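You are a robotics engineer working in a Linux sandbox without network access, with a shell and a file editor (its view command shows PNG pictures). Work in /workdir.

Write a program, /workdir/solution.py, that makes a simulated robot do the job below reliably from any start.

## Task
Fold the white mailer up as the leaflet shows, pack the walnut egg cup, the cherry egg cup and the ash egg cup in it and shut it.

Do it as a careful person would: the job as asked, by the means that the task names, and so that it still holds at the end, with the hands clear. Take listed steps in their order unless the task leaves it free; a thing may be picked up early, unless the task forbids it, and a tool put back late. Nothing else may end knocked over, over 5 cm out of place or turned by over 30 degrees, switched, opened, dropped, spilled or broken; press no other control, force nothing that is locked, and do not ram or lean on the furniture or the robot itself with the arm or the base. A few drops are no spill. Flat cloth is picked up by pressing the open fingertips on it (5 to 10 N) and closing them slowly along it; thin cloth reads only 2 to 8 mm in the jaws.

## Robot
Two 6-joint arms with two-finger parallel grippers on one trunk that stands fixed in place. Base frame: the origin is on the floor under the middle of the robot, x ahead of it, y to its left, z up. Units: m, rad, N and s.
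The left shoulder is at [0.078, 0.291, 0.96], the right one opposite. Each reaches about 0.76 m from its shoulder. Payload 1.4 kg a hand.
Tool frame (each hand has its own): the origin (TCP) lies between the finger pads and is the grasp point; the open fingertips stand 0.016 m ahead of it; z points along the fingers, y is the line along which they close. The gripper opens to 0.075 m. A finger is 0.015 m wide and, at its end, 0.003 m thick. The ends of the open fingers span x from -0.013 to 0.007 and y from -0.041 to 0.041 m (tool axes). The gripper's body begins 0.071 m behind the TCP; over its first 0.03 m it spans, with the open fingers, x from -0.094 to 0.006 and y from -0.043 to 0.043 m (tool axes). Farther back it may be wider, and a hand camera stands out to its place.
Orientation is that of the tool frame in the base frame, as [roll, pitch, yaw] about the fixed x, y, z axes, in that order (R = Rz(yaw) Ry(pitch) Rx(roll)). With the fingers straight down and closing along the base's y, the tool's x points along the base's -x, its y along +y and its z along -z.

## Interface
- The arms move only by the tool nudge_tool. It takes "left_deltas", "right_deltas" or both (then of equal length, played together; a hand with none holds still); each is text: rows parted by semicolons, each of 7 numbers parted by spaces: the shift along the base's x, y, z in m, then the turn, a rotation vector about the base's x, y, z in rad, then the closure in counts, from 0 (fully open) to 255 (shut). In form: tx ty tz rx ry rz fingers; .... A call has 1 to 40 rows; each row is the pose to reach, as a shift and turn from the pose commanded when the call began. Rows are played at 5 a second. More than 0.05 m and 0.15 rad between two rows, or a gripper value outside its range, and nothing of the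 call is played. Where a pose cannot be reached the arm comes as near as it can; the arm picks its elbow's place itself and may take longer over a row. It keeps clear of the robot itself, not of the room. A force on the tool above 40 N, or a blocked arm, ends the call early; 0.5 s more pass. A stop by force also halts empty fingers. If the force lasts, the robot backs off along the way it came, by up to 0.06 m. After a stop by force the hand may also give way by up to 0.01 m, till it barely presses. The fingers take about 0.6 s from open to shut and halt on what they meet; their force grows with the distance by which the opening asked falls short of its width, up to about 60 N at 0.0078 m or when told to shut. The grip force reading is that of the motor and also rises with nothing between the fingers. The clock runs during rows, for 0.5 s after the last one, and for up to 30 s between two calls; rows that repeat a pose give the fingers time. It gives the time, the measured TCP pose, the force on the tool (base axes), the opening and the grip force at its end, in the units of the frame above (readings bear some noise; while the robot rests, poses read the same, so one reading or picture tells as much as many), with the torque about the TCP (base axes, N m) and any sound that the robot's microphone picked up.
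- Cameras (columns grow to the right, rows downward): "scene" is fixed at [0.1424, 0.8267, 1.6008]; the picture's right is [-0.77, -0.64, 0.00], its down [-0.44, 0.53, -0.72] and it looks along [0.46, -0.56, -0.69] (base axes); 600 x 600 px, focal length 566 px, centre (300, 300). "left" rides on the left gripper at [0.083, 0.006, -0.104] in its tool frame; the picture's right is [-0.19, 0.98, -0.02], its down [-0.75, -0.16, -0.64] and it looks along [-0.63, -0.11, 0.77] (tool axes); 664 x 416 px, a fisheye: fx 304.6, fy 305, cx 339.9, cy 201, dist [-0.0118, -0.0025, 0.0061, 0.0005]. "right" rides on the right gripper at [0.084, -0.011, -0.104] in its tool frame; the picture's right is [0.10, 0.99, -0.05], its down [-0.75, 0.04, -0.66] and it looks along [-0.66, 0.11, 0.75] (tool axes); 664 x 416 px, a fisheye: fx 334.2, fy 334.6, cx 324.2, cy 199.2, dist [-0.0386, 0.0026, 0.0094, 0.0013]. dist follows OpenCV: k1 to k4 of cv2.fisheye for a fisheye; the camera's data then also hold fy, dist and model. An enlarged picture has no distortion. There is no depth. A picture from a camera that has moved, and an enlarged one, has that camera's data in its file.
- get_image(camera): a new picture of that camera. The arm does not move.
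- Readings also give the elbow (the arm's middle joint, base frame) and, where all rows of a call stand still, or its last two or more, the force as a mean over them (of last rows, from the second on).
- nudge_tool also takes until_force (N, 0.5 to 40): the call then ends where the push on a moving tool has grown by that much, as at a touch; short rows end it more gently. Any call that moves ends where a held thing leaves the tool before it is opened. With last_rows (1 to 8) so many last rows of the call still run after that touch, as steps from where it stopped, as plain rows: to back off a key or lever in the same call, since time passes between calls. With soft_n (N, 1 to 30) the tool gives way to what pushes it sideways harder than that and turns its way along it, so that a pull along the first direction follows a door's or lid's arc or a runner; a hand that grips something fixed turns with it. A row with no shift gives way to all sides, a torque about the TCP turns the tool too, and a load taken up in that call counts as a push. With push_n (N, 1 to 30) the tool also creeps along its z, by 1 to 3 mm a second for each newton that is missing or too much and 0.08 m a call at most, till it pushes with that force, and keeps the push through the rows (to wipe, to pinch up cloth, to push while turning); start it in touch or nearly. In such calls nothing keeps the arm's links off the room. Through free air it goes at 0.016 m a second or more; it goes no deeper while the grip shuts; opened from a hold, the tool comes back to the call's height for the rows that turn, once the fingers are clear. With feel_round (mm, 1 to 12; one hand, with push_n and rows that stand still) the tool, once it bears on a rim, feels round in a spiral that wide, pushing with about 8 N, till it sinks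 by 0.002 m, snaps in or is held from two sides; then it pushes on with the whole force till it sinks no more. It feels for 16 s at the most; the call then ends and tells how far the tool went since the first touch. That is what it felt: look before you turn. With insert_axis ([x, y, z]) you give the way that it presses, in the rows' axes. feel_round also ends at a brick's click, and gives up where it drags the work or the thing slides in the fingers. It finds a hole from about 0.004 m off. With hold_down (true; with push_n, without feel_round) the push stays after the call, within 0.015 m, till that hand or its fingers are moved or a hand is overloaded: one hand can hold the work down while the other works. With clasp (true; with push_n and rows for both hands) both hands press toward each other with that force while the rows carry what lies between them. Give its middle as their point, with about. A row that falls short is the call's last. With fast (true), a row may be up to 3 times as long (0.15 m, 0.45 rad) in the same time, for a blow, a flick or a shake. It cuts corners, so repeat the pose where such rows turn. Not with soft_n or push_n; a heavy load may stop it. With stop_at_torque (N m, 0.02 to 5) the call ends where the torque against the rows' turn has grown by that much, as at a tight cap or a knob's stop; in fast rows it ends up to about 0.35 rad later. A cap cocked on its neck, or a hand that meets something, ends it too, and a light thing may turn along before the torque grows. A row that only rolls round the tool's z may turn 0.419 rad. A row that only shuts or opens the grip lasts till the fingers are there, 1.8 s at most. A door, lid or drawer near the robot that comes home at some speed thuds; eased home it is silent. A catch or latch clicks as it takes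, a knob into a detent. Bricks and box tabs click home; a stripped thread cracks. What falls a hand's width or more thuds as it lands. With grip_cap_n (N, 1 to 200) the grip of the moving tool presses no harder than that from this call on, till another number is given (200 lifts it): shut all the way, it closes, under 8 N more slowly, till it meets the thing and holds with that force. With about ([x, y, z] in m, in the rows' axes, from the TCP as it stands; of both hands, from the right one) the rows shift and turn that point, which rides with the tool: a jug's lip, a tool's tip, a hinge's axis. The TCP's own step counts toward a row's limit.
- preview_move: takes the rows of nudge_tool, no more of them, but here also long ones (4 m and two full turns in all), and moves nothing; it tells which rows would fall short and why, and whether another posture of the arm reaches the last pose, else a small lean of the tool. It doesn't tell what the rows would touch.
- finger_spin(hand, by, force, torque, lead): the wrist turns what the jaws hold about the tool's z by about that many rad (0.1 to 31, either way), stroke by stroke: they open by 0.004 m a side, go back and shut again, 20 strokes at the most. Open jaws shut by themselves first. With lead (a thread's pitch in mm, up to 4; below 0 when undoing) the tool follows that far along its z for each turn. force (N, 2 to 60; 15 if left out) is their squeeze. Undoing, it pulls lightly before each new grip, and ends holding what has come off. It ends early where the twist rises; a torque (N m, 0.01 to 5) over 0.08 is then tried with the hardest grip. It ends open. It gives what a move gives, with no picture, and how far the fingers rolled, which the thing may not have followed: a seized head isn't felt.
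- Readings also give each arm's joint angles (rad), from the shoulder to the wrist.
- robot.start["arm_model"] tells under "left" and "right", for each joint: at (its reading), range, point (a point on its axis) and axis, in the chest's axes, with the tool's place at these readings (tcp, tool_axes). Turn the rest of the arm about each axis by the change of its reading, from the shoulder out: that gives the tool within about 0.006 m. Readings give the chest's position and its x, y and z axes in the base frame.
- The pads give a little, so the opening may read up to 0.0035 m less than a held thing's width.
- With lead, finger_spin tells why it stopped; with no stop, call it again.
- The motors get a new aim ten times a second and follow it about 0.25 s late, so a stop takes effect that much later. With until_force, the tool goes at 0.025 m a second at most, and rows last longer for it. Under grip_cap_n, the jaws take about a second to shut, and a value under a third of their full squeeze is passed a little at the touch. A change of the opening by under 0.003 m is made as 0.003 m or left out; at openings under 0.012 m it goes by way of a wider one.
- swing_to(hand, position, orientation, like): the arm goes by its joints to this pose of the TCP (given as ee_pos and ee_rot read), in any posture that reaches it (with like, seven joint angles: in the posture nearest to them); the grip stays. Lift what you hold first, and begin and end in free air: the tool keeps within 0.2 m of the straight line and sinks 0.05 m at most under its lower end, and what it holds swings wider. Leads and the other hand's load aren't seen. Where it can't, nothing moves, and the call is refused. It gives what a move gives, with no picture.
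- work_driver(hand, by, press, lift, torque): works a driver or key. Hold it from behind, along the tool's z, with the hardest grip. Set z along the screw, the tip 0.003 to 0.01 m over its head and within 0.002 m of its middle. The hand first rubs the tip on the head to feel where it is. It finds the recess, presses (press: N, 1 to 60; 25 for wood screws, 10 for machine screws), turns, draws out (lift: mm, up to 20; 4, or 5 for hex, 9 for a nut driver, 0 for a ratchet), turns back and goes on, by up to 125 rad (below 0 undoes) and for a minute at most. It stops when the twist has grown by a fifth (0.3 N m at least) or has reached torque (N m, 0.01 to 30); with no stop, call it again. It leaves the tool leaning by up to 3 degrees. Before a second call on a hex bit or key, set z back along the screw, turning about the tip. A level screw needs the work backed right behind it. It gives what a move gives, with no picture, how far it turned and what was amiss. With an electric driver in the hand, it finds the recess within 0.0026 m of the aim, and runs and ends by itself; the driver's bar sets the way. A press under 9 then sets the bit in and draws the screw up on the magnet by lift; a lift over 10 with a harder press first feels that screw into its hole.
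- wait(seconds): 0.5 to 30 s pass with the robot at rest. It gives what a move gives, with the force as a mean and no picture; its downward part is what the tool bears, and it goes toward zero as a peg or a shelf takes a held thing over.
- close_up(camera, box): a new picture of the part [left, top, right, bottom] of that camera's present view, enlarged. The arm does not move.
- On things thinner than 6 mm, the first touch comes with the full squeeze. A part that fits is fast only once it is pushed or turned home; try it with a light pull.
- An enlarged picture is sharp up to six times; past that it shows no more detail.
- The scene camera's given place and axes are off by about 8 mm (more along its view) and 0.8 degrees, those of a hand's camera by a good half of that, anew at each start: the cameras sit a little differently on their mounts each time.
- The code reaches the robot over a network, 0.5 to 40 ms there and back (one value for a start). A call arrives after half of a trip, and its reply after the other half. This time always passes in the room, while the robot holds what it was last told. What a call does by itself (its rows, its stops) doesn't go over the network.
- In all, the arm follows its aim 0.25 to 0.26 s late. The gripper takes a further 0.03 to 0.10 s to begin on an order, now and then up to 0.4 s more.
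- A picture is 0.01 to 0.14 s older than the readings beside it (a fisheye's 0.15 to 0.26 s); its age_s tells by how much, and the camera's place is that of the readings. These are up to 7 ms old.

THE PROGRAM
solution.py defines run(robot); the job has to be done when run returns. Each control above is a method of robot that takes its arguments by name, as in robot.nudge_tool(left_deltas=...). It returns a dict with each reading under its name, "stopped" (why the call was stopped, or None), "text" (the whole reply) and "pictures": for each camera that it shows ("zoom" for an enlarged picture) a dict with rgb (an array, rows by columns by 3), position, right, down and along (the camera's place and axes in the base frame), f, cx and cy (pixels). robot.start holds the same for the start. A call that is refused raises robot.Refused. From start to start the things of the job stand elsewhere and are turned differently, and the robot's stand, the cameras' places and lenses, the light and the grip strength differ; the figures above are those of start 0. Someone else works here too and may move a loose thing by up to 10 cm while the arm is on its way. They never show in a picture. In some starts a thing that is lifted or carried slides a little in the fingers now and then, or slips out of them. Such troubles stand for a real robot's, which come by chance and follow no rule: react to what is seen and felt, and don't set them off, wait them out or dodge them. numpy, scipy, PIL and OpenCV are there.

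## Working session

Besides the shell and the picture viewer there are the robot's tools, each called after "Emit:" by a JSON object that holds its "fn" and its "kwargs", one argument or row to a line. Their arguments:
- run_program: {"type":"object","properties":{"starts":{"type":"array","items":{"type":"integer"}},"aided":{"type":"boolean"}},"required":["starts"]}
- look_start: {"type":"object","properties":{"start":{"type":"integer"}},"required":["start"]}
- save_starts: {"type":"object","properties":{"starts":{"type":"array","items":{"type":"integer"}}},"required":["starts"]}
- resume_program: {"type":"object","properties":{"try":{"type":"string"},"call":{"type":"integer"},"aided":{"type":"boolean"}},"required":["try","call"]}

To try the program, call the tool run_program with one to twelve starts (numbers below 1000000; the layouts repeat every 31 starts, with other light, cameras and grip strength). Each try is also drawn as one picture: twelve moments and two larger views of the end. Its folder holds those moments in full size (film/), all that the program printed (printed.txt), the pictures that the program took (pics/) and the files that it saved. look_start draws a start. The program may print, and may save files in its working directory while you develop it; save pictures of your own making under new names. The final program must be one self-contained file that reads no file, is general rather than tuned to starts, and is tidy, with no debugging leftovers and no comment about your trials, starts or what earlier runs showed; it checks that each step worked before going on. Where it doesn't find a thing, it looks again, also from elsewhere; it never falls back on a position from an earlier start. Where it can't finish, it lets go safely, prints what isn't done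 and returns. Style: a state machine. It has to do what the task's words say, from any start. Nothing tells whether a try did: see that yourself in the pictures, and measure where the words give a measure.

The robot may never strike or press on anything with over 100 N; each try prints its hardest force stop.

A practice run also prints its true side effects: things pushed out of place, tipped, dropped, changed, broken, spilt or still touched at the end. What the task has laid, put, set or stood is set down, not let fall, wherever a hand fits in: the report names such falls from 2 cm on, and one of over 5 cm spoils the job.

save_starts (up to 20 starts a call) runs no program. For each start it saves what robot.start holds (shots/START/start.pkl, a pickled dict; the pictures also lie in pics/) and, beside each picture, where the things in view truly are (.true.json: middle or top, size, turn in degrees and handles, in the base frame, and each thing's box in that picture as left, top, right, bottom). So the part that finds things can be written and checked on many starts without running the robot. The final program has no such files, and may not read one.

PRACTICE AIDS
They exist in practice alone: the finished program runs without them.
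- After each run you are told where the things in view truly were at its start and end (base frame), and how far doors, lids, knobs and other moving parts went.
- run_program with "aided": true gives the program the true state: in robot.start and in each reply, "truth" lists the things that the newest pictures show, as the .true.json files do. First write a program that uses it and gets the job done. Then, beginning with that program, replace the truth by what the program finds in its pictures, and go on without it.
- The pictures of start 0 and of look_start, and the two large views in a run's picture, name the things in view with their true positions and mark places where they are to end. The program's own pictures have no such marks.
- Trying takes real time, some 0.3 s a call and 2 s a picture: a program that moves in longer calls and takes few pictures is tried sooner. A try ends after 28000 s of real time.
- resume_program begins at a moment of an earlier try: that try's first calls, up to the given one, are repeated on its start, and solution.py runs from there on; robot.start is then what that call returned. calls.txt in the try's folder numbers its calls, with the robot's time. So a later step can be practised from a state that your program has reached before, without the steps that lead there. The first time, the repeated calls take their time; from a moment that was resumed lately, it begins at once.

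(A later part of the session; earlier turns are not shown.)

```bash
cd /workdir && wc -l src/*.py dev/*.py && cat mk.sh last.sh
```

```text
   91 src/10_geom.py
  111 src/20_chain.py
  155 src/30_mailer.py
  234 src/40_view.py
  261 src/50_rig.py
  176 src/60_hands.py
   44 src/70_job.py
  112 dev/dbg.py
   37 dev/e1.py
   24 dev/e2.py
   28 dev/e3.py
   23 dev/e4.py
   31 dev/e5.py
   29 dev/e6.py
  122 dev/exp_base.py
  111 dev/kin.py
   26 dev/lib.py
   33 dev/viz.py
   15 dev/x1.py
   24 dev/x2.py
 1687 total
#!/bin/bash
# ./mk.sh dev/eN.py [runs/X/state_N.pkl]  -> solution.py with the debug harness
cd /workdir; cat src/*.py dev/dbg.py "$1" > solution.py
if [ -n "$2" ]; then python3 -c "
import sys,base64,zlib,re
f=sys.argv[1]; print('RESUME = (%s, %r)'%(re.search(r'state_(\d+)',f)[1],base64.b64encode(zlib.compress(open(f,'rb').read())).decode()))" $2 >> solution.py; else echo "RESUME = None" >> solution.py; fi
python3 -m py_compile solution.py
#!/bin/bash
ls -d /workdir/runs/* | sort -V | tail -${1:-1}
```

```bash
cd /workdir && cat src/10_geom.py src/20_chain.py src/30_mailer.py
```

```text
import copy
import itertools
from collections import namedtuple

import cv2
import numpy as np
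from scipy import ndimage
from scipy.optimize import least_squares
from scipy.spatial.transform import Rotation

# ---------------------------------------------------------------- geometry

X, Y, Z = np.eye(3)
SIDES = ("left", "right")
OTHER = {"left": "right", "right": "left"}
SIGN = {"left": -1, "right": 1}


def unit(v):
    v = np.asarray(v, float)
    return v / np.maximum(np.linalg.norm(v, axis=-1, keepdims=True), 1e-12)


def rotvec(v):
    angle = np.sqrt(v[0] ** 2 + v[1] ** 2 + v[2] ** 2)
    if angle < 1e-12:
        return np.eye(3)
    x, y, z = np.asarray(v) / angle
    k = np.array([[0, -z, y], [z, 0, -x], [-y, x, 0]])
    return np.eye(3) + np.sin(angle) * k + (1 - np.cos(angle)) * k @ k


def turn(axis, degrees):
    return rotvec(np.asarray(axis, float) * np.radians(degrees))


def logrot(r):
    v = np.array([r[2, 1] - r[1, 2], r[0, 2] - r[2, 0], r[1, 0] - r[0, 1]]) / 2
    sine, cosine = np.sqrt(v @ v), (r[0, 0] + r[1, 1] + r[2, 2] - 1) / 2
    if cosine < -0.95:
        return Rotation.from_matrix(r).as_rotvec()
    return v * np.arctan2(sine, cosine) / sine if sine > 1e-12 else v


def pose(p=(0, 0, 0), r=np.eye(3)):
    t = np.eye(4)
    t[:3, :3], t[:3, 3] = r, p
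    return t


def invert(t):
    return pose(-t[:3, 3] @ t[:3, :3], t[:3, :3].T)


def apply(t, points):
    return np.asarray(points, float) @ t[:3, :3].T + t[:3, 3]


def about(point, r):
    return pose(point - r @ point, r)


def twist(point, step):
    return shifted(about(point, rotvec(step[3:])), step[:3])


def lever(r, centre, point):
    """How a twist about centre, given in the axes r, moves a frame at point."""
    return np.block([[r, np.cross(r.T, point - centre).T], [np.zeros((3, 3)), r]])


def difference(a, b):
    """Shift and rotation vector that lead from pose b to pose a."""
    return np.r_[a[:3, 3] - b[:3, 3], logrot(a[:3, :3] @ b[:3, :3].T)]


def moved(t, step):
    return pose(t[:3, 3] + step[:3], rotvec(step[3:]) @ t[:3, :3])


def shifted(t, shift):
    return pose(t[:3, 3] + shift, t[:3, :3])


def axes(z, x):
    """Tool axes with the fingers along z and the camera on the side of x."""
    z = unit(z)
    y = unit(np.cross(z, x))
    return np.column_stack([np.cross(y, z), y, z])


# ---------------------------------------------------------------- the arms' build

TIP = np.array([0, 0, 16.0])
OPEN = 75.0


def finger_skin():
    """Points on the outside of the shut fingers (tool frame)."""
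    z = np.arange(-70, 16.1, 2)
    slant = np.interp(z, [-53, -47, -40, -30, 16], [-94, -70, -55, -45, -6])
    half = np.interp(z, [-57, -35, -12, 16], [26, 17, 7, 1.8])
    return np.vstack([np.column_stack([6 + k * (slant - 6), s * half, z]) for k in (0, 0.33, 0.67, 1) for s in (-1, 1)])


FINGER_SKIN = finger_skin()


def hand_balls(gap):
    """Balls (x, y, z, radius; tool frame) that cover a hand whose jaws stand gap apart."""
    balls = [(-44.5, 0, z, 32) for z in (-110, -135, -160, -185)]
    balls += [(x, y, -83, 14) for x in (-84, -57, -30, -4) for y in (-32, 0, 32)]
    balls += [(-84, 0, -102, 16), (85, 0, -120, 20)] + [(x, 0, -122, 11) for x in (0, 20, 40, 60)]
    for x, z, r in ((3, 13, 2), (-3, 13, 2), (3, 3, 2.5), (-12, 3, 2.5), (2, -10, 4), (-10, -10, 4), (-22, -10, 4),
                    (0, -24, 6.5), (-16, -24, 6.5), (-31, -24, 6.5), (-3, -40, 10), (-22, -40, 10), (-42, -40, 10),
                    (-6, -60, 13), (-32, -60, 13), (-58, -58, 13), (-82, -63, 13)):
        balls += [(x, s * (gap / 2 + r - 0.5), z, r) for s in (-1, 1)]
    return np.array(balls, float)


def ball_gap(a, b):
    square = (a[:, :3] ** 2).sum(1)[:, None] + (b[:, :3] ** 2).sum(1) - 2 * a[:, :3] @ b[:, :3].T
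    return float((np.sqrt(np.maximum(square, 0)) - a[:, None, 3] - b[:, 3]).min(initial=999))


class Chain:
    """One arm's kinematics in the base frame."""
    JOINTS = [0, 1, 3, 4, 5, 6]

    def __init__(self, start, side):
        model = start["arm_model"][side]
        chest = pose(np.array(start["chest position"]) * 1000, np.array(start["chest axes"]).T)
        self.at = np.array(model["at"])[self.JOINTS]
        self.limits = np.array(model["range"])[self.JOINTS]
        self.points = apply(chest, np.array(model["point"])[self.JOINTS] * 1000)
        self.axes = unit(np.array(model["axis"])[self.JOINTS] @ chest[:3, :3].T)
        tool = Rotation.from_matrix(chest[:3, :3] @ np.array(model["tool_axes"]).T).as_matrix()
        self.tool = pose(apply(chest, np.array(model["tcp"]) * 1000), tool)

    def adjusted(self, errors):
        """This chain with its errors: rows of lasting and passing joint offsets, then a twist for each link."""
        chain = copy.deepcopy(self)
        chain.at = self.at - errors[0] - errors[1]
        bent = np.eye(4)
        for i in range(6):
            bent = bent @ twist(self.points[i], errors[2 + i])
            chain.points[i], chain.axes[i] = apply(bent, self.points[i]), bent[:3, :3] @ self.axes[i]
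        chain.tool = bent @ twist(self.tool[:3, 3], errors[8]) @ self.tool
        return chain

    def sensitivity(self, q):
        """How each of those errors moves the tool."""
        tool, jacobian, points = self.forward(q)
        blocks, r = [jacobian, jacobian], np.eye(3)
        for i in range(6):
            blocks.append(lever(r, points[i], tool[:3, 3]))
            r = r @ rotvec(self.axes[i] * (q[i] - self.at[i]))
        return np.hstack(blocks + [lever(r, tool[:3, 3], tool[:3, 3])])

    def forward(self, q):
        """The tool's pose, the Jacobian and a point on each joint's axis."""
        r, p = np.eye(3), np.zeros(3)
        points, lines = np.empty((6, 3)), np.empty((6, 3))
        for i in range(6):
            points[i], lines[i] = r @ self.points[i] + p, r @ self.axes[i]
            r = r @ rotvec(self.axes[i] * (q[i] - self.at[i]))
            p = points[i] - r @ self.points[i]
        tool = pose(p, r) @ self.tool
        arm = tool[:3, 3] - points
        swing = lines[:, [1, 2, 0]] * arm[:, [2, 0, 1]] - lines[:, [2, 0, 1]] * arm[:, [1, 2, 0]]
        return tool, np.vstack([swing.T, lines.T]), points

    def inverse(self, goal, q, margin=0.0):
        """Joint angles near q for a tool pose, and by how much they miss it."""
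        weight = np.array([1, 1, 1, 200, 200, 200])
        for _ in range(30):
            tool, jacobian, _ = self.forward(q)
            error = difference(goal, tool) * weight
            if error @ error < 0.003:
                break
            jacobian = jacobian * weight[:, None]
            step = np.linalg.solve(jacobian.T @ jacobian + 50 * np.eye(6), jacobian.T @ error)
            step *= min(1, 0.4 / np.abs(step).max())
            before, q = q, np.clip(q + step, self.limits[:, 0] + margin, self.limits[:, 1] - margin)
            if np.abs(q - before).max() < 1e-5:
                break
        return q, float(np.sqrt(error @ error))

    def balls(self, q, gap):
        """Balls that cover the hand and the arm."""
        tool, jacobian, p = self.forward(q)
        hand = hand_balls(gap)
        hand[:, :3] = apply(tool, hand[:, :3])
        wrist = apply(tool, [-44.5, 0, -166])
        out = unit(p[4] - wrist)
        bend = p[2] + 60 * rotvec(-1.33 * jacobian[3:, 2]) @ unit(p[3] - p[2])
        rest = [[*(p[1] + s * (p[2] - p[1])), 42] for s in np.linspace(0.2, 1, 6)]
        rest += [[*(bend + s * (p[3] - bend)), 37] for s in np.linspace(0, 0.86, 7)]
        rest += [[*p[3], 43], [*(wrist + 66 * out), 41], [*((wrist + p[3]) / 2 + 45 * out), 36]]
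        return np.vstack([hand, rest])


# ---------------------------------------------------------------- the mailer's cut
# Mailer frame: origin on the table under the floor's middle, x to the right, y toward the lid, z up.

CARD = 1.5
HALF_WIDTH, HALF_DEPTH, WALL = 90.7, 58.6, 53.5


def arc(centre, radius, start, end):
    return [(centre[0] + radius * np.cos(a), centre[1] + radius * np.sin(a))
            for a in np.radians(np.linspace(start, end, 5))]


def mirrored(half):
    return half + [(-x, y) for x, y in half[::-1]]


class Panel:
    """A stiff piece of the blank, hinged on its parent at a crease through `at`; `out` points away from it."""

    def __init__(self, parent, at, out, outline):
        self.parent = parent
        self.at, self.out = np.array([*at, CARD / 2]), np.array([*out, 0.0])
        self.axis = np.cross(self.out, Z)
        self.outline = np.array(outline, float)


def cut_panels():
    w, d, top = HALF_WIDTH, HALF_DEPTH, HALF_DEPTH + WALL
    notch = arc((0, -112.6), 10.8, 0, 80)
    panels = {
        "floor": Panel(None, (0, 0), (1, 0), mirrored([(w, -d), (w, d)])),
        "front": Panel("floor", (0, -d), (0, -1), mirrored([(88.4, -d), (88.4, -112.6)] + notch)),
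        "back": Panel("floor", (0, d), (0, 1), mirrored([(88.4, d), (88.4, top)])),
        "lid": Panel("back", (0, top), (0, 1), mirrored([(82.4, top), (82.4, 225.8)])),
        "tuck": Panel("lid", (0, 225.8), (0, 1), mirrored([(79, 225.8)] + arc((57, 253), 22, 0, 90))),
    }
    ear = np.array([(88.4, 60.7), (139, 60.7), (143, 64.7), (143, 94.8), (118, 108.6), (88.4, 111)])
    inner = [(149.5, 56.2), (202.3, 53.3), (202.3, -53.3), (149.5, -56.2)]
    wing = [(82.4, 114), (92.5, 116.5), (103.6, 124.2), (110.4, 131.7), (128.6, 162.3), (128.6, 206), (82.4, 222)]
    for side, s in SIGN.items():
        for name, parent, at, outline in (
                ("front ear", "front", (88.4, -85), ear * (1, -1)),
                ("back ear", "back", (88.4, 85), ear),
                ("outer", "floor", (w, 0), [(w, -59), (144.9, -59), (144.9, 59), (w, 59)]),
                ("top", side + " outer", (144.9, 0), [(144.9, -56), (149.5, -56), (149.5, 56), (144.9, 56)]),
                ("inner", side + " top", (149.5, 0), inner),
                ("wing", "lid", (82.4, 170), wing)):
            panels[f"{side} {name}"] = Panel(parent, (s * at[0], at[1]), (s, 0), np.array(outline) * (s, 1))
    return panels


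PANELS = cut_panels()
NAMES = list(PANELS)
SLOTS = [np.array([(84.5, 18.5), (88, 18.5), (88, 43.2), (84.5, 43.2)]) * (a, b) for a in (-1, 1) for b in (-1, 1)]
MAP_SCALE, MAP_ORIGIN, MAP_SIZE = 4, np.array([220, 130]), 1760


def panel_map():
    """The flat blank as a picture of panel numbers (-1: no card)."""
    picture = np.full((MAP_SIZE, MAP_SIZE), -1, np.int16)
    for number, outline in [*enumerate(p.outline for p in PANELS.values()), *((-1, slot) for slot in SLOTS)]:
        cv2.fillPoly(picture, [np.round((outline + MAP_ORIGIN) * MAP_SCALE).astype(np.int32)], number)
    return picture


PANEL_MAP = panel_map()


def panel_at(points):
    cell = np.clip((points[..., :2] + MAP_ORIGIN) * MAP_SCALE + 0.5, 0, MAP_SIZE - 1).astype(int)
    return PANEL_MAP[cell[..., 1], cell[..., 0]]


def edge_samples():
    """Points along all outlines: panel number, place, outward normal, and whether the card is cut there."""
    rows = []
    for number, outline in [*enumerate(p.outline for p in PANELS.values()), *((0, slot) for slot in SLOTS)]:
        for a, b in zip(outline, np.roll(outline, -1, 0)):
            count = int(np.linalg.norm(b - a) / 3.4)
            out = unit([b[1] - a[1], a[0] - b[0]])
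            out *= -1 if panel_at((a + b) / 2 + 0.7 * out) == number else 1
            rows += [(number, *(a + (b - a) * (k + 0.5) / count), CARD / 2, *out, 0) for k in range(count)]
    rows = np.array(rows)
    return rows[:, 0].astype(int), rows[:, 1:4], rows[:, 4:], panel_at(rows[:, 1:4] + 0.7 * rows[:, 4:]) < 0


EDGE_PANEL, EDGE_POINT, EDGE_OUT, EDGE_CUT = edge_samples()


def carried_by(hinge):
    """Which panels move with a crease."""
    def hangs(name):
        return name is not None and (name == hinge or hangs(PANELS[name].parent))
    return np.array([hangs(name) for name in NAMES])


CARRIED = {name: carried_by(name) for name in NAMES}


def face_samples():
    grid = np.mgrid[-200:201:16, -104:275:16, 1:2].reshape(3, -1).T
    points = np.vstack([grid[panel_at(grid) >= 0], EDGE_POINT[::3]])
    return np.r_[panel_at(grid)[panel_at(grid) >= 0], EDGE_PANEL[::3]], points


FACE_PANEL, FACE_POINT = face_samples()


def place(placed, panel, points):
    return np.einsum("nij,nj->ni", placed[panel, :3, :3], points) + placed[panel, :3, 3]


class Mailer:
    """Where the mailer lies and how far each crease is folded (degrees)."""

    def __init__(self, frame, angles=None):
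        self.frame, self.placed = frame, None
        self.angles = dict.fromkeys(NAMES[1:], 0.0) | (angles or {})

    def folded(self, angles):
        return Mailer(self.frame, self.angles | angles)

    def yaw(self):
        return np.degrees(np.arctan2(self.frame[1, 0], self.frame[0, 0]))

    def placements(self):
        """For each panel, the transform from the flat blank into the base frame."""
        if self.placed is None:
            placed = {"floor": self.frame}
            for name in NAMES[1:]:
                panel = PANELS[name]
                placed[name] = placed[panel.parent] @ about(panel.at, turn(panel.axis, self.angles[name]))
            self.placed = np.array(list(placed.values()))
        return self.placed

    def placement(self, name):
        return self.placements()[NAMES.index(name)]

    def balls(self, without=()):
        """Small balls on all card that stands off the table."""
        points = place(self.placements(), FACE_PANEL, FACE_POINT)
        keep = (points[:, 2] > self.frame[2, 3] + 5) & ~np.isin(FACE_PANEL, [NAMES.index(n) for n in without])
        return np.column_stack([points[keep], np.ones(keep.sum())])


def cast(placed, eye, rays):
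    """Distance along each ray to each panel (inf where it misses)."""
    turns, origins = placed[:, :3, :3], placed[:, :3, 3]
    start = np.einsum("pij,pi->pj", turns, eye - origins)[:, None]
    way = rays @ turns
    reach = (CARD / 2 - start[..., 2]) / np.where(np.abs(way[..., 2]) < 1e-6, 1e-6, way[..., 2])
    hit = panel_at(start + reach[..., None] * way) == np.arange(len(placed))[:, None]
    return np.where(hit & (reach > 0), reach, np.inf)
```

```bash
cd /workdir && cat src/40_view.py src/50_rig.py
```

```text
# ---------------------------------------------------------------- pictures

class View:
    """A picture with its camera (axes: right, down, along) and the balls that may hide things from it."""

    def __init__(self, picture):
        self.rgb = np.asarray(picture["rgb"], np.float32)
        self.pale = cv2.GaussianBlur(0.7 * self.rgb[..., 2] + 0.3 * self.rgb[..., 1], (0, 0), 0.6)
        turned = Rotation.from_matrix(np.column_stack([picture[k] for k in ("right", "down", "along")])).as_matrix()
        self.given = pose(np.array(picture["position"]) * 1000, turned)
        self.camera = self.given
        self.focal = np.array([picture["f"], picture.get("fy") or picture["f"]])
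        self.centre = np.array([picture["cx"], picture["cy"]]) - 0.5
        self.lens = picture["dist"] if picture.get("model") == "fisheye" else None
        self.balls = np.zeros((0, 4))

    def put(self, camera, balls):
        self.camera = camera
        self.balls = balls[np.linalg.norm(balls[:, :3] - camera[:3, 3], axis=1) > 60] + [0, 0, 0, 5]

    def bend(self, angle):
        return angle * (1 + sum(k * angle ** (2 * i + 2) for i, k in enumerate(self.lens)))

    def project(self, points):
        d = apply(invert(self.camera), points)
        if self.lens is None:
            return self.centre + self.focal * d[..., :2] / np.maximum(d[..., 2:], 1)
        off = np.maximum(np.linalg.norm(d[..., :2], axis=-1, keepdims=True), 1e-9)
        return self.centre + self.focal * d[..., :2] / off * self.bend(np.minimum(np.arctan2(off, d[..., 2:]), 1.4))

    def rays(self, pixels):
        d = (np.asarray(pixels, float) - self.centre) / self.focal
        off = np.maximum(np.linalg.norm(d, axis=-1, keepdims=True), 1e-9)
        angle = np.arctan(off)
        if self.lens is not None:
            angle = off
            for _ in range(6):
                angle = angle + 0.8 * (off - self.bend(np.minimum(angle, 1.4)))
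        return np.concatenate([d / off * np.sin(angle), np.cos(angle)], -1) @ self.camera[:3, :3].T

    def sample(self, picture, pixels):
        if not pixels.size:
            return np.zeros(pixels.shape[:-1] + picture.shape[2:])
        flat = pixels.reshape(-1, pixels.shape[-2], 2).astype(np.float32)
        values = cv2.remap(picture, flat[..., 0], flat[..., 1], cv2.INTER_LINEAR, borderMode=cv2.BORDER_REPLICATE)
        return values.reshape(pixels.shape[:-1] + picture.shape[2:])

    def shows(self, points):
        """Which points lie in the picture and not behind an arm."""
        pixels = self.project(points)
        inside = ((pixels > 3) & (pixels < np.array(self.rgb.shape[1::-1]) - 4)).all(-1)
        if self.lens is not None:
            inside &= np.linalg.norm(pixels - self.centre, axis=-1) < 0.47 * self.rgb.shape[1]
        sight, balls = points - self.camera[:3, 3], self.balls[:, :3] - self.camera[:3, 3]
        along = unit(sight) @ balls.T
        hidden = ((balls ** 2).sum(1) - along ** 2 < self.balls[:, 3] ** 2) & (along > 0)
        return inside & ~(hidden & (along < np.linalg.norm(sight, axis=-1)[..., None] + 5)).any(-1)


def find_fingertip(view, point):
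    """The pixel of a dark fingertip's end, near where point should show against something pale; or None."""
    x, y = np.round(view.project(point)).astype(int) - 36
    patch = cv2.resize(view.pale[y:y + 80, x:x + 72], None, fx=4, fy=4, interpolation=cv2.INTER_CUBIC)
    dark, pale = np.percentile(patch, [2, 70])
    parts, count = ndimage.label(ndimage.binary_opening(patch < (dark + pale) / 2, iterations=3))
    sizes = [(parts == k).sum() * (parts[-4] == k).any() for k in range(1, count + 1)]
    if pale < 1.6 * dark or not any(sizes):
        return None
    rows, columns = np.nonzero(parts == 1 + np.argmax(sizes))
    end = np.array([columns[rows < rows.min() + 4].mean() + 0.5, rows.min()])
    return end / 4 - 0.5 + (x, y) if rows.min() > 8 else None


class Outline:
    """The mailer's edges that a view should show as a step from white card to something darker."""

    def __init__(self, view, mailer, chosen=None):
        placed, eye = mailer.placements(), view.camera[:3, 3]
        index = np.flatnonzero(np.ones(len(EDGE_PANEL)) if chosen is None else chosen[EDGE_PANEL])
        panel = EDGE_PANEL[index]
        turns = placed[panel, :3, :3]
        point = place(placed, panel, EDGE_POINT[index])
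        out, normal = np.einsum("nij,nj->ni", turns, EDGE_OUT[index]), turns[:, :, 2]
        along = np.cross(normal, out)
        sight, far = unit(point - eye), np.linalg.norm(point - eye, axis=1)
        facing = -(sight * normal).sum(1)
        aside = unit(np.cross(sight, along))
        aside *= np.sign((aside * out).sum(1))[:, None]
        within = cast(placed, eye, unit(point - 1.2 * aside - eye)).min(0)
        beyond = cast(placed, eye, unit(point + 2 * aside - eye)).min(0)
        free = np.isinf(beyond)
        cut_face = EDGE_CUT[index] & ((sight * out).sum(1) < -0.25) & (beyond > far - 3)
        keep = (np.abs(facing) > 0.12) & (np.abs(within - far) < 2 + 1.3 / np.maximum(np.abs(facing), 0.12))
        keep &= (free | cut_face) & view.shows(point)
        self.index, self.panel, self.free, self.aside = index[keep], panel[keep], free[keep], aside[keep]
        rim = np.where(EDGE_CUT[index, None], normal * np.sign(facing)[:, None], aside)
        self.point = (point + rim * CARD / 2)[keep]
        self.pixel = view.project(self.point)
        self.slope = np.stack([view.project(self.point + 0.1 * a) - self.pixel for a in np.eye(3)], -1) * 10
        run = unit(np.einsum("nij,nj->ni", self.slope, along[keep]))
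        across = run[:, ::-1] * (1, -1)
        self.across = across * np.sign((across * np.einsum("nij,nj->ni", self.slope, aside[keep])).sum(1))[:, None]
        self.view = view

    def drops(self, reach):
        """How steeply the picture darkens across each edge, from -reach to reach pixels off it."""
        offsets = np.arange(-reach - 4, reach + 2)
        line = self.view.sample(self.view.pale, self.pixel[:, None] + offsets[:, None] * self.across[:, None])
        return (line[:, 3:-2] - line[:, 5:]) / (ndimage.maximum_filter1d(line, 9, axis=1)[:, 4:-1] + 25)

    def measure(self, reach):
        """For each edge, the distance to the likeliest step in the picture, and that step's clearness (0 to 1)."""
        drop = self.drops(reach + 1)
        offsets = np.arange(-reach, reach + 1)
        peak = (drop[:, 1:-1] >= drop[:, :-2]) & (drop[:, 1:-1] >= drop[:, 2:])
        best = np.argmax(np.minimum(drop[:, 1:-1], 0.25) * peak * np.exp(-(offsets / reach) ** 2), 1)
        a, b, c = (drop[np.arange(len(best)), best + k] for k in range(3))
        fine = np.clip((a - c) / np.minimum(2 * (a - 2 * b + c), -1e-6), -0.5, 0.5)
        return offsets[best] + fine, np.clip((b - 0.03) / 0.06, 0, 1) * peak[np.arange(len(best)), best]

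    def found(self, slack=1.5):
        """How surely each edge is there (0 to 1)."""
        off, clear = self.measure(int(2 * slack))
        return clear * np.exp(-(off / slack) ** 2 / 2)

    def evidence(self, slack=1.5):
        return float((self.found(slack) - np.where(self.free, 0.45, 0.3)).sum())


class Fit:
    """Fits a camera's correction (a twist about pivot) and the crease angles to the edges in one view."""

    def __init__(self, view, mailer, pivot, spread, doubt):
        self.view, self.mailer, self.pivot, self.spread = view, mailer, pivot, spread
        self.first_camera = view.camera
        self.first_angles = np.array(list(mailer.angles.values()))
        self.doubt = doubt
        self.step = np.zeros(6)
        self.cover = np.diag(np.r_[np.zeros(6), np.radians(list(doubt.values())) ** 2])
        self.cover[:6, :6] = spread
        self.prior = np.linalg.inv(self.cover)

    def set_step(self, step):
        self.step = step
        self.view.camera = twist(self.pivot, step) @ self.first_camera

    def refine(self, reaches, chosen=None):
        for reach in reaches:
            edges = Outline(self.view, self.mailer, chosen)
            off, clear = edges.measure(reach)
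            pull = np.einsum("ni,nij->nj", edges.across, edges.slope)
            columns = [-pull, -np.cross(edges.point - self.pivot, pull)]
            for name, placed in zip(NAMES[1:], self.mailer.placements()[1:]):
                arm = np.cross(edges.point - apply(placed, PANELS[name].at), pull)
                columns.append(arm @ placed[:3, :3] @ PANELS[name].axis * CARRIED[name][edges.panel])
            jacobian = np.column_stack(columns)
            state = np.r_[self.step, np.radians(list(self.mailer.angles.values()) - self.first_angles)]
            change = np.zeros(len(state))
            for k in range(5):
                scale = max(0.9, reach / (1.5 + k))
                weight = clear / (1 + ((off - jacobian @ change) / scale) ** 2) ** 2 / (2 * scale ** 2)
                self.cover = np.linalg.inv(jacobian.T @ (jacobian * weight[:, None]) + self.prior)
                change = self.cover @ (jacobian.T @ (weight * off) - self.prior @ state)
            state += change
            self.set_step(state[:6])
            self.mailer = self.mailer.folded(dict(zip(NAMES[1:], self.first_angles + np.degrees(state[6:]))))

    def guesses(self, chosen):
        """Camera corrections, drawn from the prior, under which the card's outline encloses something pale."""
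        edges = Outline(self.view, self.mailer, chosen)
        pick = np.flatnonzero(edges.free)[::max(1, edges.free.sum() // 70)]
        if len(pick) < 10:
            return []
        probes = np.vstack([edges.point[pick] + s * edges.aside[pick] for s in (-9, 9)]) - self.pivot
        smooth = cv2.GaussianBlur(np.log(self.view.pale + 60), (0, 0), 3)
        random, root = np.random.default_rng(0), np.linalg.cholesky(self.spread)

        def best(draws, count):
            steps = draws @ root.T
            points = (probes - steps[:, None, :3]) @ Rotation.from_rotvec(steps[:, 3:]).as_matrix() + self.pivot
            pale = self.view.sample(smooth, self.view.project(points))
            score = np.clip(pale[:, :len(pick)] - pale[:, len(pick):], -0.3, 0.3).mean(1)
            return draws[np.argsort(0.002 * (draws ** 2).sum(1) - score)[:count]]

        draws = best(random.normal(size=(3000, 6)), 40)
        for width, count in ((0.4, 30), (0.2, 20), (0.1, 3)):
            draws = best(np.repeat(draws, 30, 0) + width * random.normal(size=(30 * len(draws), 6)), count)
        return list(draws @ root.T)

    def find_camera(self, chosen):
        mailer, results = self.mailer, []

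        def attempt(step):
            self.mailer = mailer
            self.set_step(step)
            self.refine((18, 12, 7, 4, 3), chosen)
            edges = Outline(self.view, self.mailer, chosen)
            results.append((edges.evidence() - self.step @ self.prior[:6, :6] @ self.step / 2, self.step, self.mailer))
            return edges.evidence() > max(35, 0.4 * len(edges.index))

        if not attempt(np.zeros(6)):
            self.mailer = mailer
            self.set_step(np.zeros(6))
            any(attempt(step) for step in self.guesses(chosen))
        _, step, self.mailer = max(results, key=lambda result: result[0])
        self.set_step(step)

    def scan(self, name, chosen):
        """Tries all likely angles of one crease."""
        middle, doubt = self.first_angles[NAMES.index(name) - 1], self.doubt[name]
        pace = 1.0 if name in ("back", "lid") else 2.0
        angles = np.arange(max(middle - 2.5 * doubt, -60 if name == "lid" else -4), min(middle + 2.5 * doubt, 140), pace)
        scores = [Outline(self.view, self.mailer.folded({name: a}), chosen).evidence(2) - ((a - middle) / doubt) ** 2
                  for a in angles]
        if scores:
            self.mailer = self.mailer.folded({name: angles[int(np.argmax(scores))]})

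    def solve(self):
        open_creases = [name for name in NAMES[1:] if self.doubt[name] > 6]

        def settled():
            return ~np.any([np.zeros(len(NAMES), bool)] + [CARRIED[name] for name in open_creases], 0)

        self.find_camera(settled())
        while open_creases:
            name = open_creases.pop(0)
            self.scan(name, settled() | CARRIED[name])
            self.refine((5, 3), settled())
        self.refine((3, 3))
        edges = Outline(self.view, self.mailer)
        self.found, self.panel = edges.found(), edges.panel
        return edges.evidence() > max(15, 0.15 * len(edges.index))


# ---------------------------------------------------------------- the robot

class Trouble(Exception):
    """A step did not work out."""


Way = namedtuple("Way", "pose gap force pace", defaults=(0.0, (0, 0, 0), 8.0))


class Belief:
    """A Kalman filter over the arms' errors, the scene camera's error and the mailer's place (x, y, z, yaw)."""
    PARTS = {"left": slice(0, 54), "right": slice(54, 108), "scene": slice(108, 114), "mailer": slice(114, 118)}
    PASSING = np.array([0.004, 0.002, 0.002, 0.004, 0.004, 0.004])

    def __init__(self):
        def twists(shift, angle):
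            return [shift] * 3 + [angle] * 3
        arm = [0.044] * 6 + list(self.PASSING) + twists(5.5, 0.011) + twists(1.1, 0.005) * 5 + twists(1.5, 0.006)
        self.mean = np.zeros(118)
        self.cover = np.diag(np.square(arm * 2 + twists(14, 0.014) + [30, 30, 10, 0.05]))

    def __getitem__(self, part):
        return self.mean[self.PARTS[part]]

    def frame(self):
        return pose(self["mailer"][:3], rotvec(Z * self["mailer"][3]))

    def put(self, frame):
        self["mailer"][:] = [*frame[:3, 3], np.arctan2(frame[1, 0], frame[0, 0])]

    def loosen(self, shift, degrees):
        part = self.PARTS["mailer"]
        self.cover[part, part] += np.diag([shift, shift, 0, np.radians(degrees)]) ** 2

    def travelled(self, side, distance):
        """An arm's passing errors are forgotten as its joints move."""
        index = self.PARTS[side].start + np.arange(6, 12)
        kept = np.exp(-distance / 0.3)
        self.mean[index] *= kept
        self.cover[index] *= kept
        self.cover[:, index] *= kept
        self.cover[index, index] += (1 - kept ** 2) * self.PASSING ** 2

    def expect(self, camera, sensitivity, pivot):
        """How the state moves a camera against the mailer, and the spread of that motion."""
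        model = np.zeros((6, len(self.mean)))
        model[:, self.PARTS[camera]] = sensitivity
        model[:, self.PARTS["mailer"]] = -lever(np.eye(3), self["mailer"][:3], pivot)[:, [0, 1, 2, 5]]
        rocking = lever(np.eye(3), self["mailer"][:3], pivot) * [0.5, 0.5, 0.5, 0.004, 0.004, 0.002]
        return model, model @ self.cover @ model.T + rocking @ rocking.T

    def update(self, model, spread, step, cover):
        gain = self.cover @ model.T @ np.linalg.inv(spread)
        self.mean += gain @ step
        self.cover -= gain @ (spread - cover) @ gain.T
        self.cover = (self.cover + self.cover.T) / 2


class Arm:
    """One arm's readings, its last command and its calibrated kinematics."""
    STIFFNESS = np.array([80, 80, 80, 10, 10, 10]) * 1000.0
    FRICTION = np.array([0.0025, 0.0055, 0.004, 0.0035, 0.004, 0.004])

    def __init__(self, start, side):
        self.side = side
        self.nominal = self.chain = Chain(start, side)
        self.take(start)
        self.mount = invert(self.read) @ View(start["pictures"][side]).given
        self.sent, self.aim, self.seen_at = self.read, self.q, self.q
        self.sag, self.drag, self.push = np.zeros(6), np.zeros(6), np.zeros(3)
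        self.gap = OPEN

    def take(self, reply):
        turned = Rotation.from_euler("xyz", reply[self.side + "_ee_rot"]).as_matrix()
        self.read = pose(np.array(reply[self.side + "_ee_pos"]) * 1000, turned)
        self.q = np.array(reply[self.side + "_joint angles"])[Chain.JOINTS]
        self.opening = reply[self.side + "_opening"] * 1000
        self.force = np.array(reply[self.side + "_contact_force"])

    def tool(self):
        return self.chain.forward(self.q)[0]

    def aimed(self):
        return self.chain.forward(self.aim)[0]

    def balls(self):
        return self.chain.balls(self.q, self.opening)

    def give(self, q, push):
        """How far the soft joints yield while the fingertips push with a force."""
        tool, jacobian, _ = self.chain.forward(q)
        return jacobian.T @ np.r_[push, np.cross(tool[:3, :3] @ TIP, push)] / self.STIFFNESS

    def rows(self, ways):
        """Joint angles, gap and fingertip force, five times a second, on straight lines through the ways."""
        rows, q, last, push = [], self.aim, self.aimed(), self.push
        for way in ways:
            step, more = difference(way.pose, last), np.array(way.force) - push
            size = np.linalg.norm(step[:3]) + 3 * np.linalg.norm(more)
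            count = int(np.ceil(max(size / way.pace, np.linalg.norm(step[3:]) / min(0.1, way.pace / 70), 1)))
            for k in range(1, count + 1):
                q, miss = self.chain.inverse(moved(last, step * k / count), q)
                if miss > 6:
                    raise Trouble(f"the {self.side} arm can't reach")
                rows.append((q, way.gap, push + more * k / count))
            last, push = way.pose, np.array(way.force, float)
        return rows

    def order(self, rows):
        """The rows as text, allowing for the joints' give, friction and sag."""
        lines, origin, last = [], self.sent, self.sent
        for q, self.gap, self.push in rows:
            load = self.give(q, self.push)
            self.drag = np.clip(self.drag + (q - self.aim) / 2, -self.FRICTION, self.FRICTION)
            self.aim = q
            step = difference(self.nominal.forward(np.clip(q + load + self.drag + self.sag, *self.chain.limits.T))[0], last)
            last = moved(last, step / max(1, np.linalg.norm(step[:3]) / 49, np.linalg.norm(step[3:]) / 0.145))
            step = difference(last, origin) * [0.001, 0.001, 0.001, 1, 1, 1]
            lines.append(" ".join(f"{v:.5f}" for v in step) + f" {int(round(255 * (1 - self.gap / OPEN)))}")
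        self.sent = last
        return ";".join(lines)


class Rig:
    """Moves the arms, takes pictures and keeps track of the mailer."""

    def __init__(self, robot):
        self.robot = robot
        self.arms = {side: Arm(robot.start, side) for side in SIDES}
        self.belief = Belief()
        self.mailer = None
        self.doubt = dict.fromkeys(NAMES[1:], 0.3)
        self.things = np.zeros((0, 4))
        self.heard = ""
        self.first_pictures = robot.start["pictures"]
        self.random = np.random.default_rng(1)
        self.holding = {}
        self.caution = 45.0

    def play(self, rows, **options):
        """Plays rows for one or both arms; tells whether they all ran."""
        count = max(map(len, rows.values()))
        for first in range(0, count, 40):
            orders = {side + "_deltas": self.arms[side].order((part + part[-1:] * count)[first:min(first + 40, count)])
                      for side, part in rows.items()}
            reply = self.robot.nudge_tool(**orders, **options)
            self.heard += reply["text"]
            for side, arm in self.arms.items():
                arm.take(reply)
                if side in rows and (reply["stopped"] or side + " hand out of reach" in reply["text"]):
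                    arm.sent, arm.aim, arm.push = arm.read, arm.q, np.zeros(3)
            if reply["stopped"] or "hand out of reach" in reply["text"]:
                return False
        return True

    def move(self, side, *ways, **options):
        return self.play({side: self.arms[side].rows(ways)}, **options)

    def settle(self, side, within=1.2):
        """In free air: learns the arm's sag until it rests where it is aimed."""
        arm = self.arms[side]
        for _ in range(3):
            if np.linalg.norm(apply(arm.tool(), TIP) - apply(arm.aimed(), TIP)) < within:
                break
            arm.sag = np.clip(arm.sag + arm.aim - arm.q, -0.04, 0.04)
            self.play({side: [(arm.aim, arm.gap, arm.push)]})

    def view(self, camera, picture=None):
        """A new picture, with the camera put where it is believed to be."""
        view = View(picture or self.robot.get_image(camera=camera)["pictures"][camera])
        if camera == "scene":
            where = moved(view.given, self.belief["scene"])
        else:
            arm = self.arms[camera]
            self.belief.travelled(camera, np.linalg.norm(arm.q - arm.seen_at))
            arm.seen_at = arm.q
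            self.recalibrate()
            where = arm.tool() @ arm.mount
        view.put(where, np.vstack([arm.balls() for arm in self.arms.values()]))
        return view

    def recalibrate(self):
        for side, arm in self.arms.items():
            arm.chain = arm.nominal.adjusted(self.belief[side].reshape(9, 6))

    def fit(self, camera, view):
        """Finds the mailer in a view and learns from it; gives the fit, or None."""
        if camera == "scene":
            pivot, sensitivity = view.camera[:3, 3], np.eye(6)
        else:
            arm = self.arms[camera]
            pivot, sensitivity = arm.tool()[:3, 3], arm.chain.sensitivity(arm.q)
        model, spread = self.belief.expect(camera, sensitivity, pivot)
        fit = Fit(view, self.mailer, pivot, spread, self.doubt)
        if not fit.solve():
            view.camera = fit.first_camera
            return None
        self.belief.update(model, spread, fit.step, fit.cover[:6, :6])
        self.recalibrate()
        view.camera = self.belief.frame() @ invert(fit.mailer.frame) @ view.camera
        self.mailer = Mailer(self.belief.frame(), fit.mailer.angles)
        self.doubt = dict(zip(NAMES[1:], np.maximum(np.degrees(np.sqrt(np.diag(fit.cover)[6:])), 0.3)))
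        return fit

    def look(self, camera):
        return self.fit(camera, self.view(camera))

    def expect(self, angles, doubt):
        self.mailer = self.mailer.folded(angles)
        self.doubt.update(dict.fromkeys(angles, doubt))

    def room(self, balls):
        """How far an arm stays from the table, the robot's platform and the things around."""
        body = balls[balls[:, 3] > 9]
        gap = (body[:, 2] - body[:, 3]).min() - self.mailer.frame[2, 3]
        platform = np.hypot(np.maximum(body[:, 0] - 165, 0), np.maximum(body[:, 2] - 900, 0)) - body[:, 3]
        return min(gap, platform.min(), ball_gap(balls, self.things))

    def route(self, side, goal, gap):
        """Rows through free air to the joint angles goal."""
        arm = self.arms[side]
        card, other = self.mailer.balls(), self.arms[OTHER[side]].balls()

        def clearance(q):
            balls = arm.chain.balls(q, max(gap, arm.gap))
            return min(self.room(balls), (balls[:, 2] - balls[:, 3]).min() - self.mailer.frame[2, 3] - 5,
                       ball_gap(balls, other) - 8, ball_gap(balls, card))

        def line(a, b):
            count = int(np.ceil(max(np.abs(b - a) @ [17, 15, 13, 9, 7, 5] / 1.4, np.abs(b - a).max() / 0.1, 1)))
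            return [a + (b - a) * (k + 1) / count for k in range(count)]

        def lifted(q, height, outward):
            tool = arm.chain.forward(q)[0]
            return arm.chain.inverse(shifted(tool, [-0.2 * height, -SIGN[side] * outward, height]), q, 0.05)[0]

        need = min(15, clearance(arm.aim) - 2, clearance(goal) - 2)
        detours = sorted(itertools.product((0, 50, 110, 180), (0, 80, 180), repeat=2), key=sum)
        for a, b, c, d in detours:
            stops = [arm.aim, lifted(arm.aim, a, b), lifted(goal, c, d), goal]
            path = [q for p, n in zip(stops, stops[1:]) if n is goal or np.abs(n - p).max() > 1e-3 for q in line(p, n)]
            if all(clearance(q) > need for q in path[2::4] + path):
                return [(q, gap, np.zeros(3)) for q in path]
        raise Trouble(f"no free way for the {side} arm")

    def travel(self, side, goal, gap):
        for _ in range(2):
            if self.play({side: self.route(side, goal, gap)}):
                return
        raise Trouble(f"the {side} arm was stopped on its way")

    def posture(self, side, tool, near=None, margin=0.06):
        """Joint angles for a tool pose, well inside the arm's range, or None."""
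        chain = self.arms[side].chain
        if near is None:
            reach = apply(tool, [-44.5, 0, -166]) - chain.points[0]
            near = np.array([-np.arctan2(reach[1], reach[0]), 0.6, 1.4, 0.8, 1.57, 0])
        q, miss = chain.inverse(tool, near, margin)
        return q if miss < 0.5 and q[2] > 0.62 else None
```

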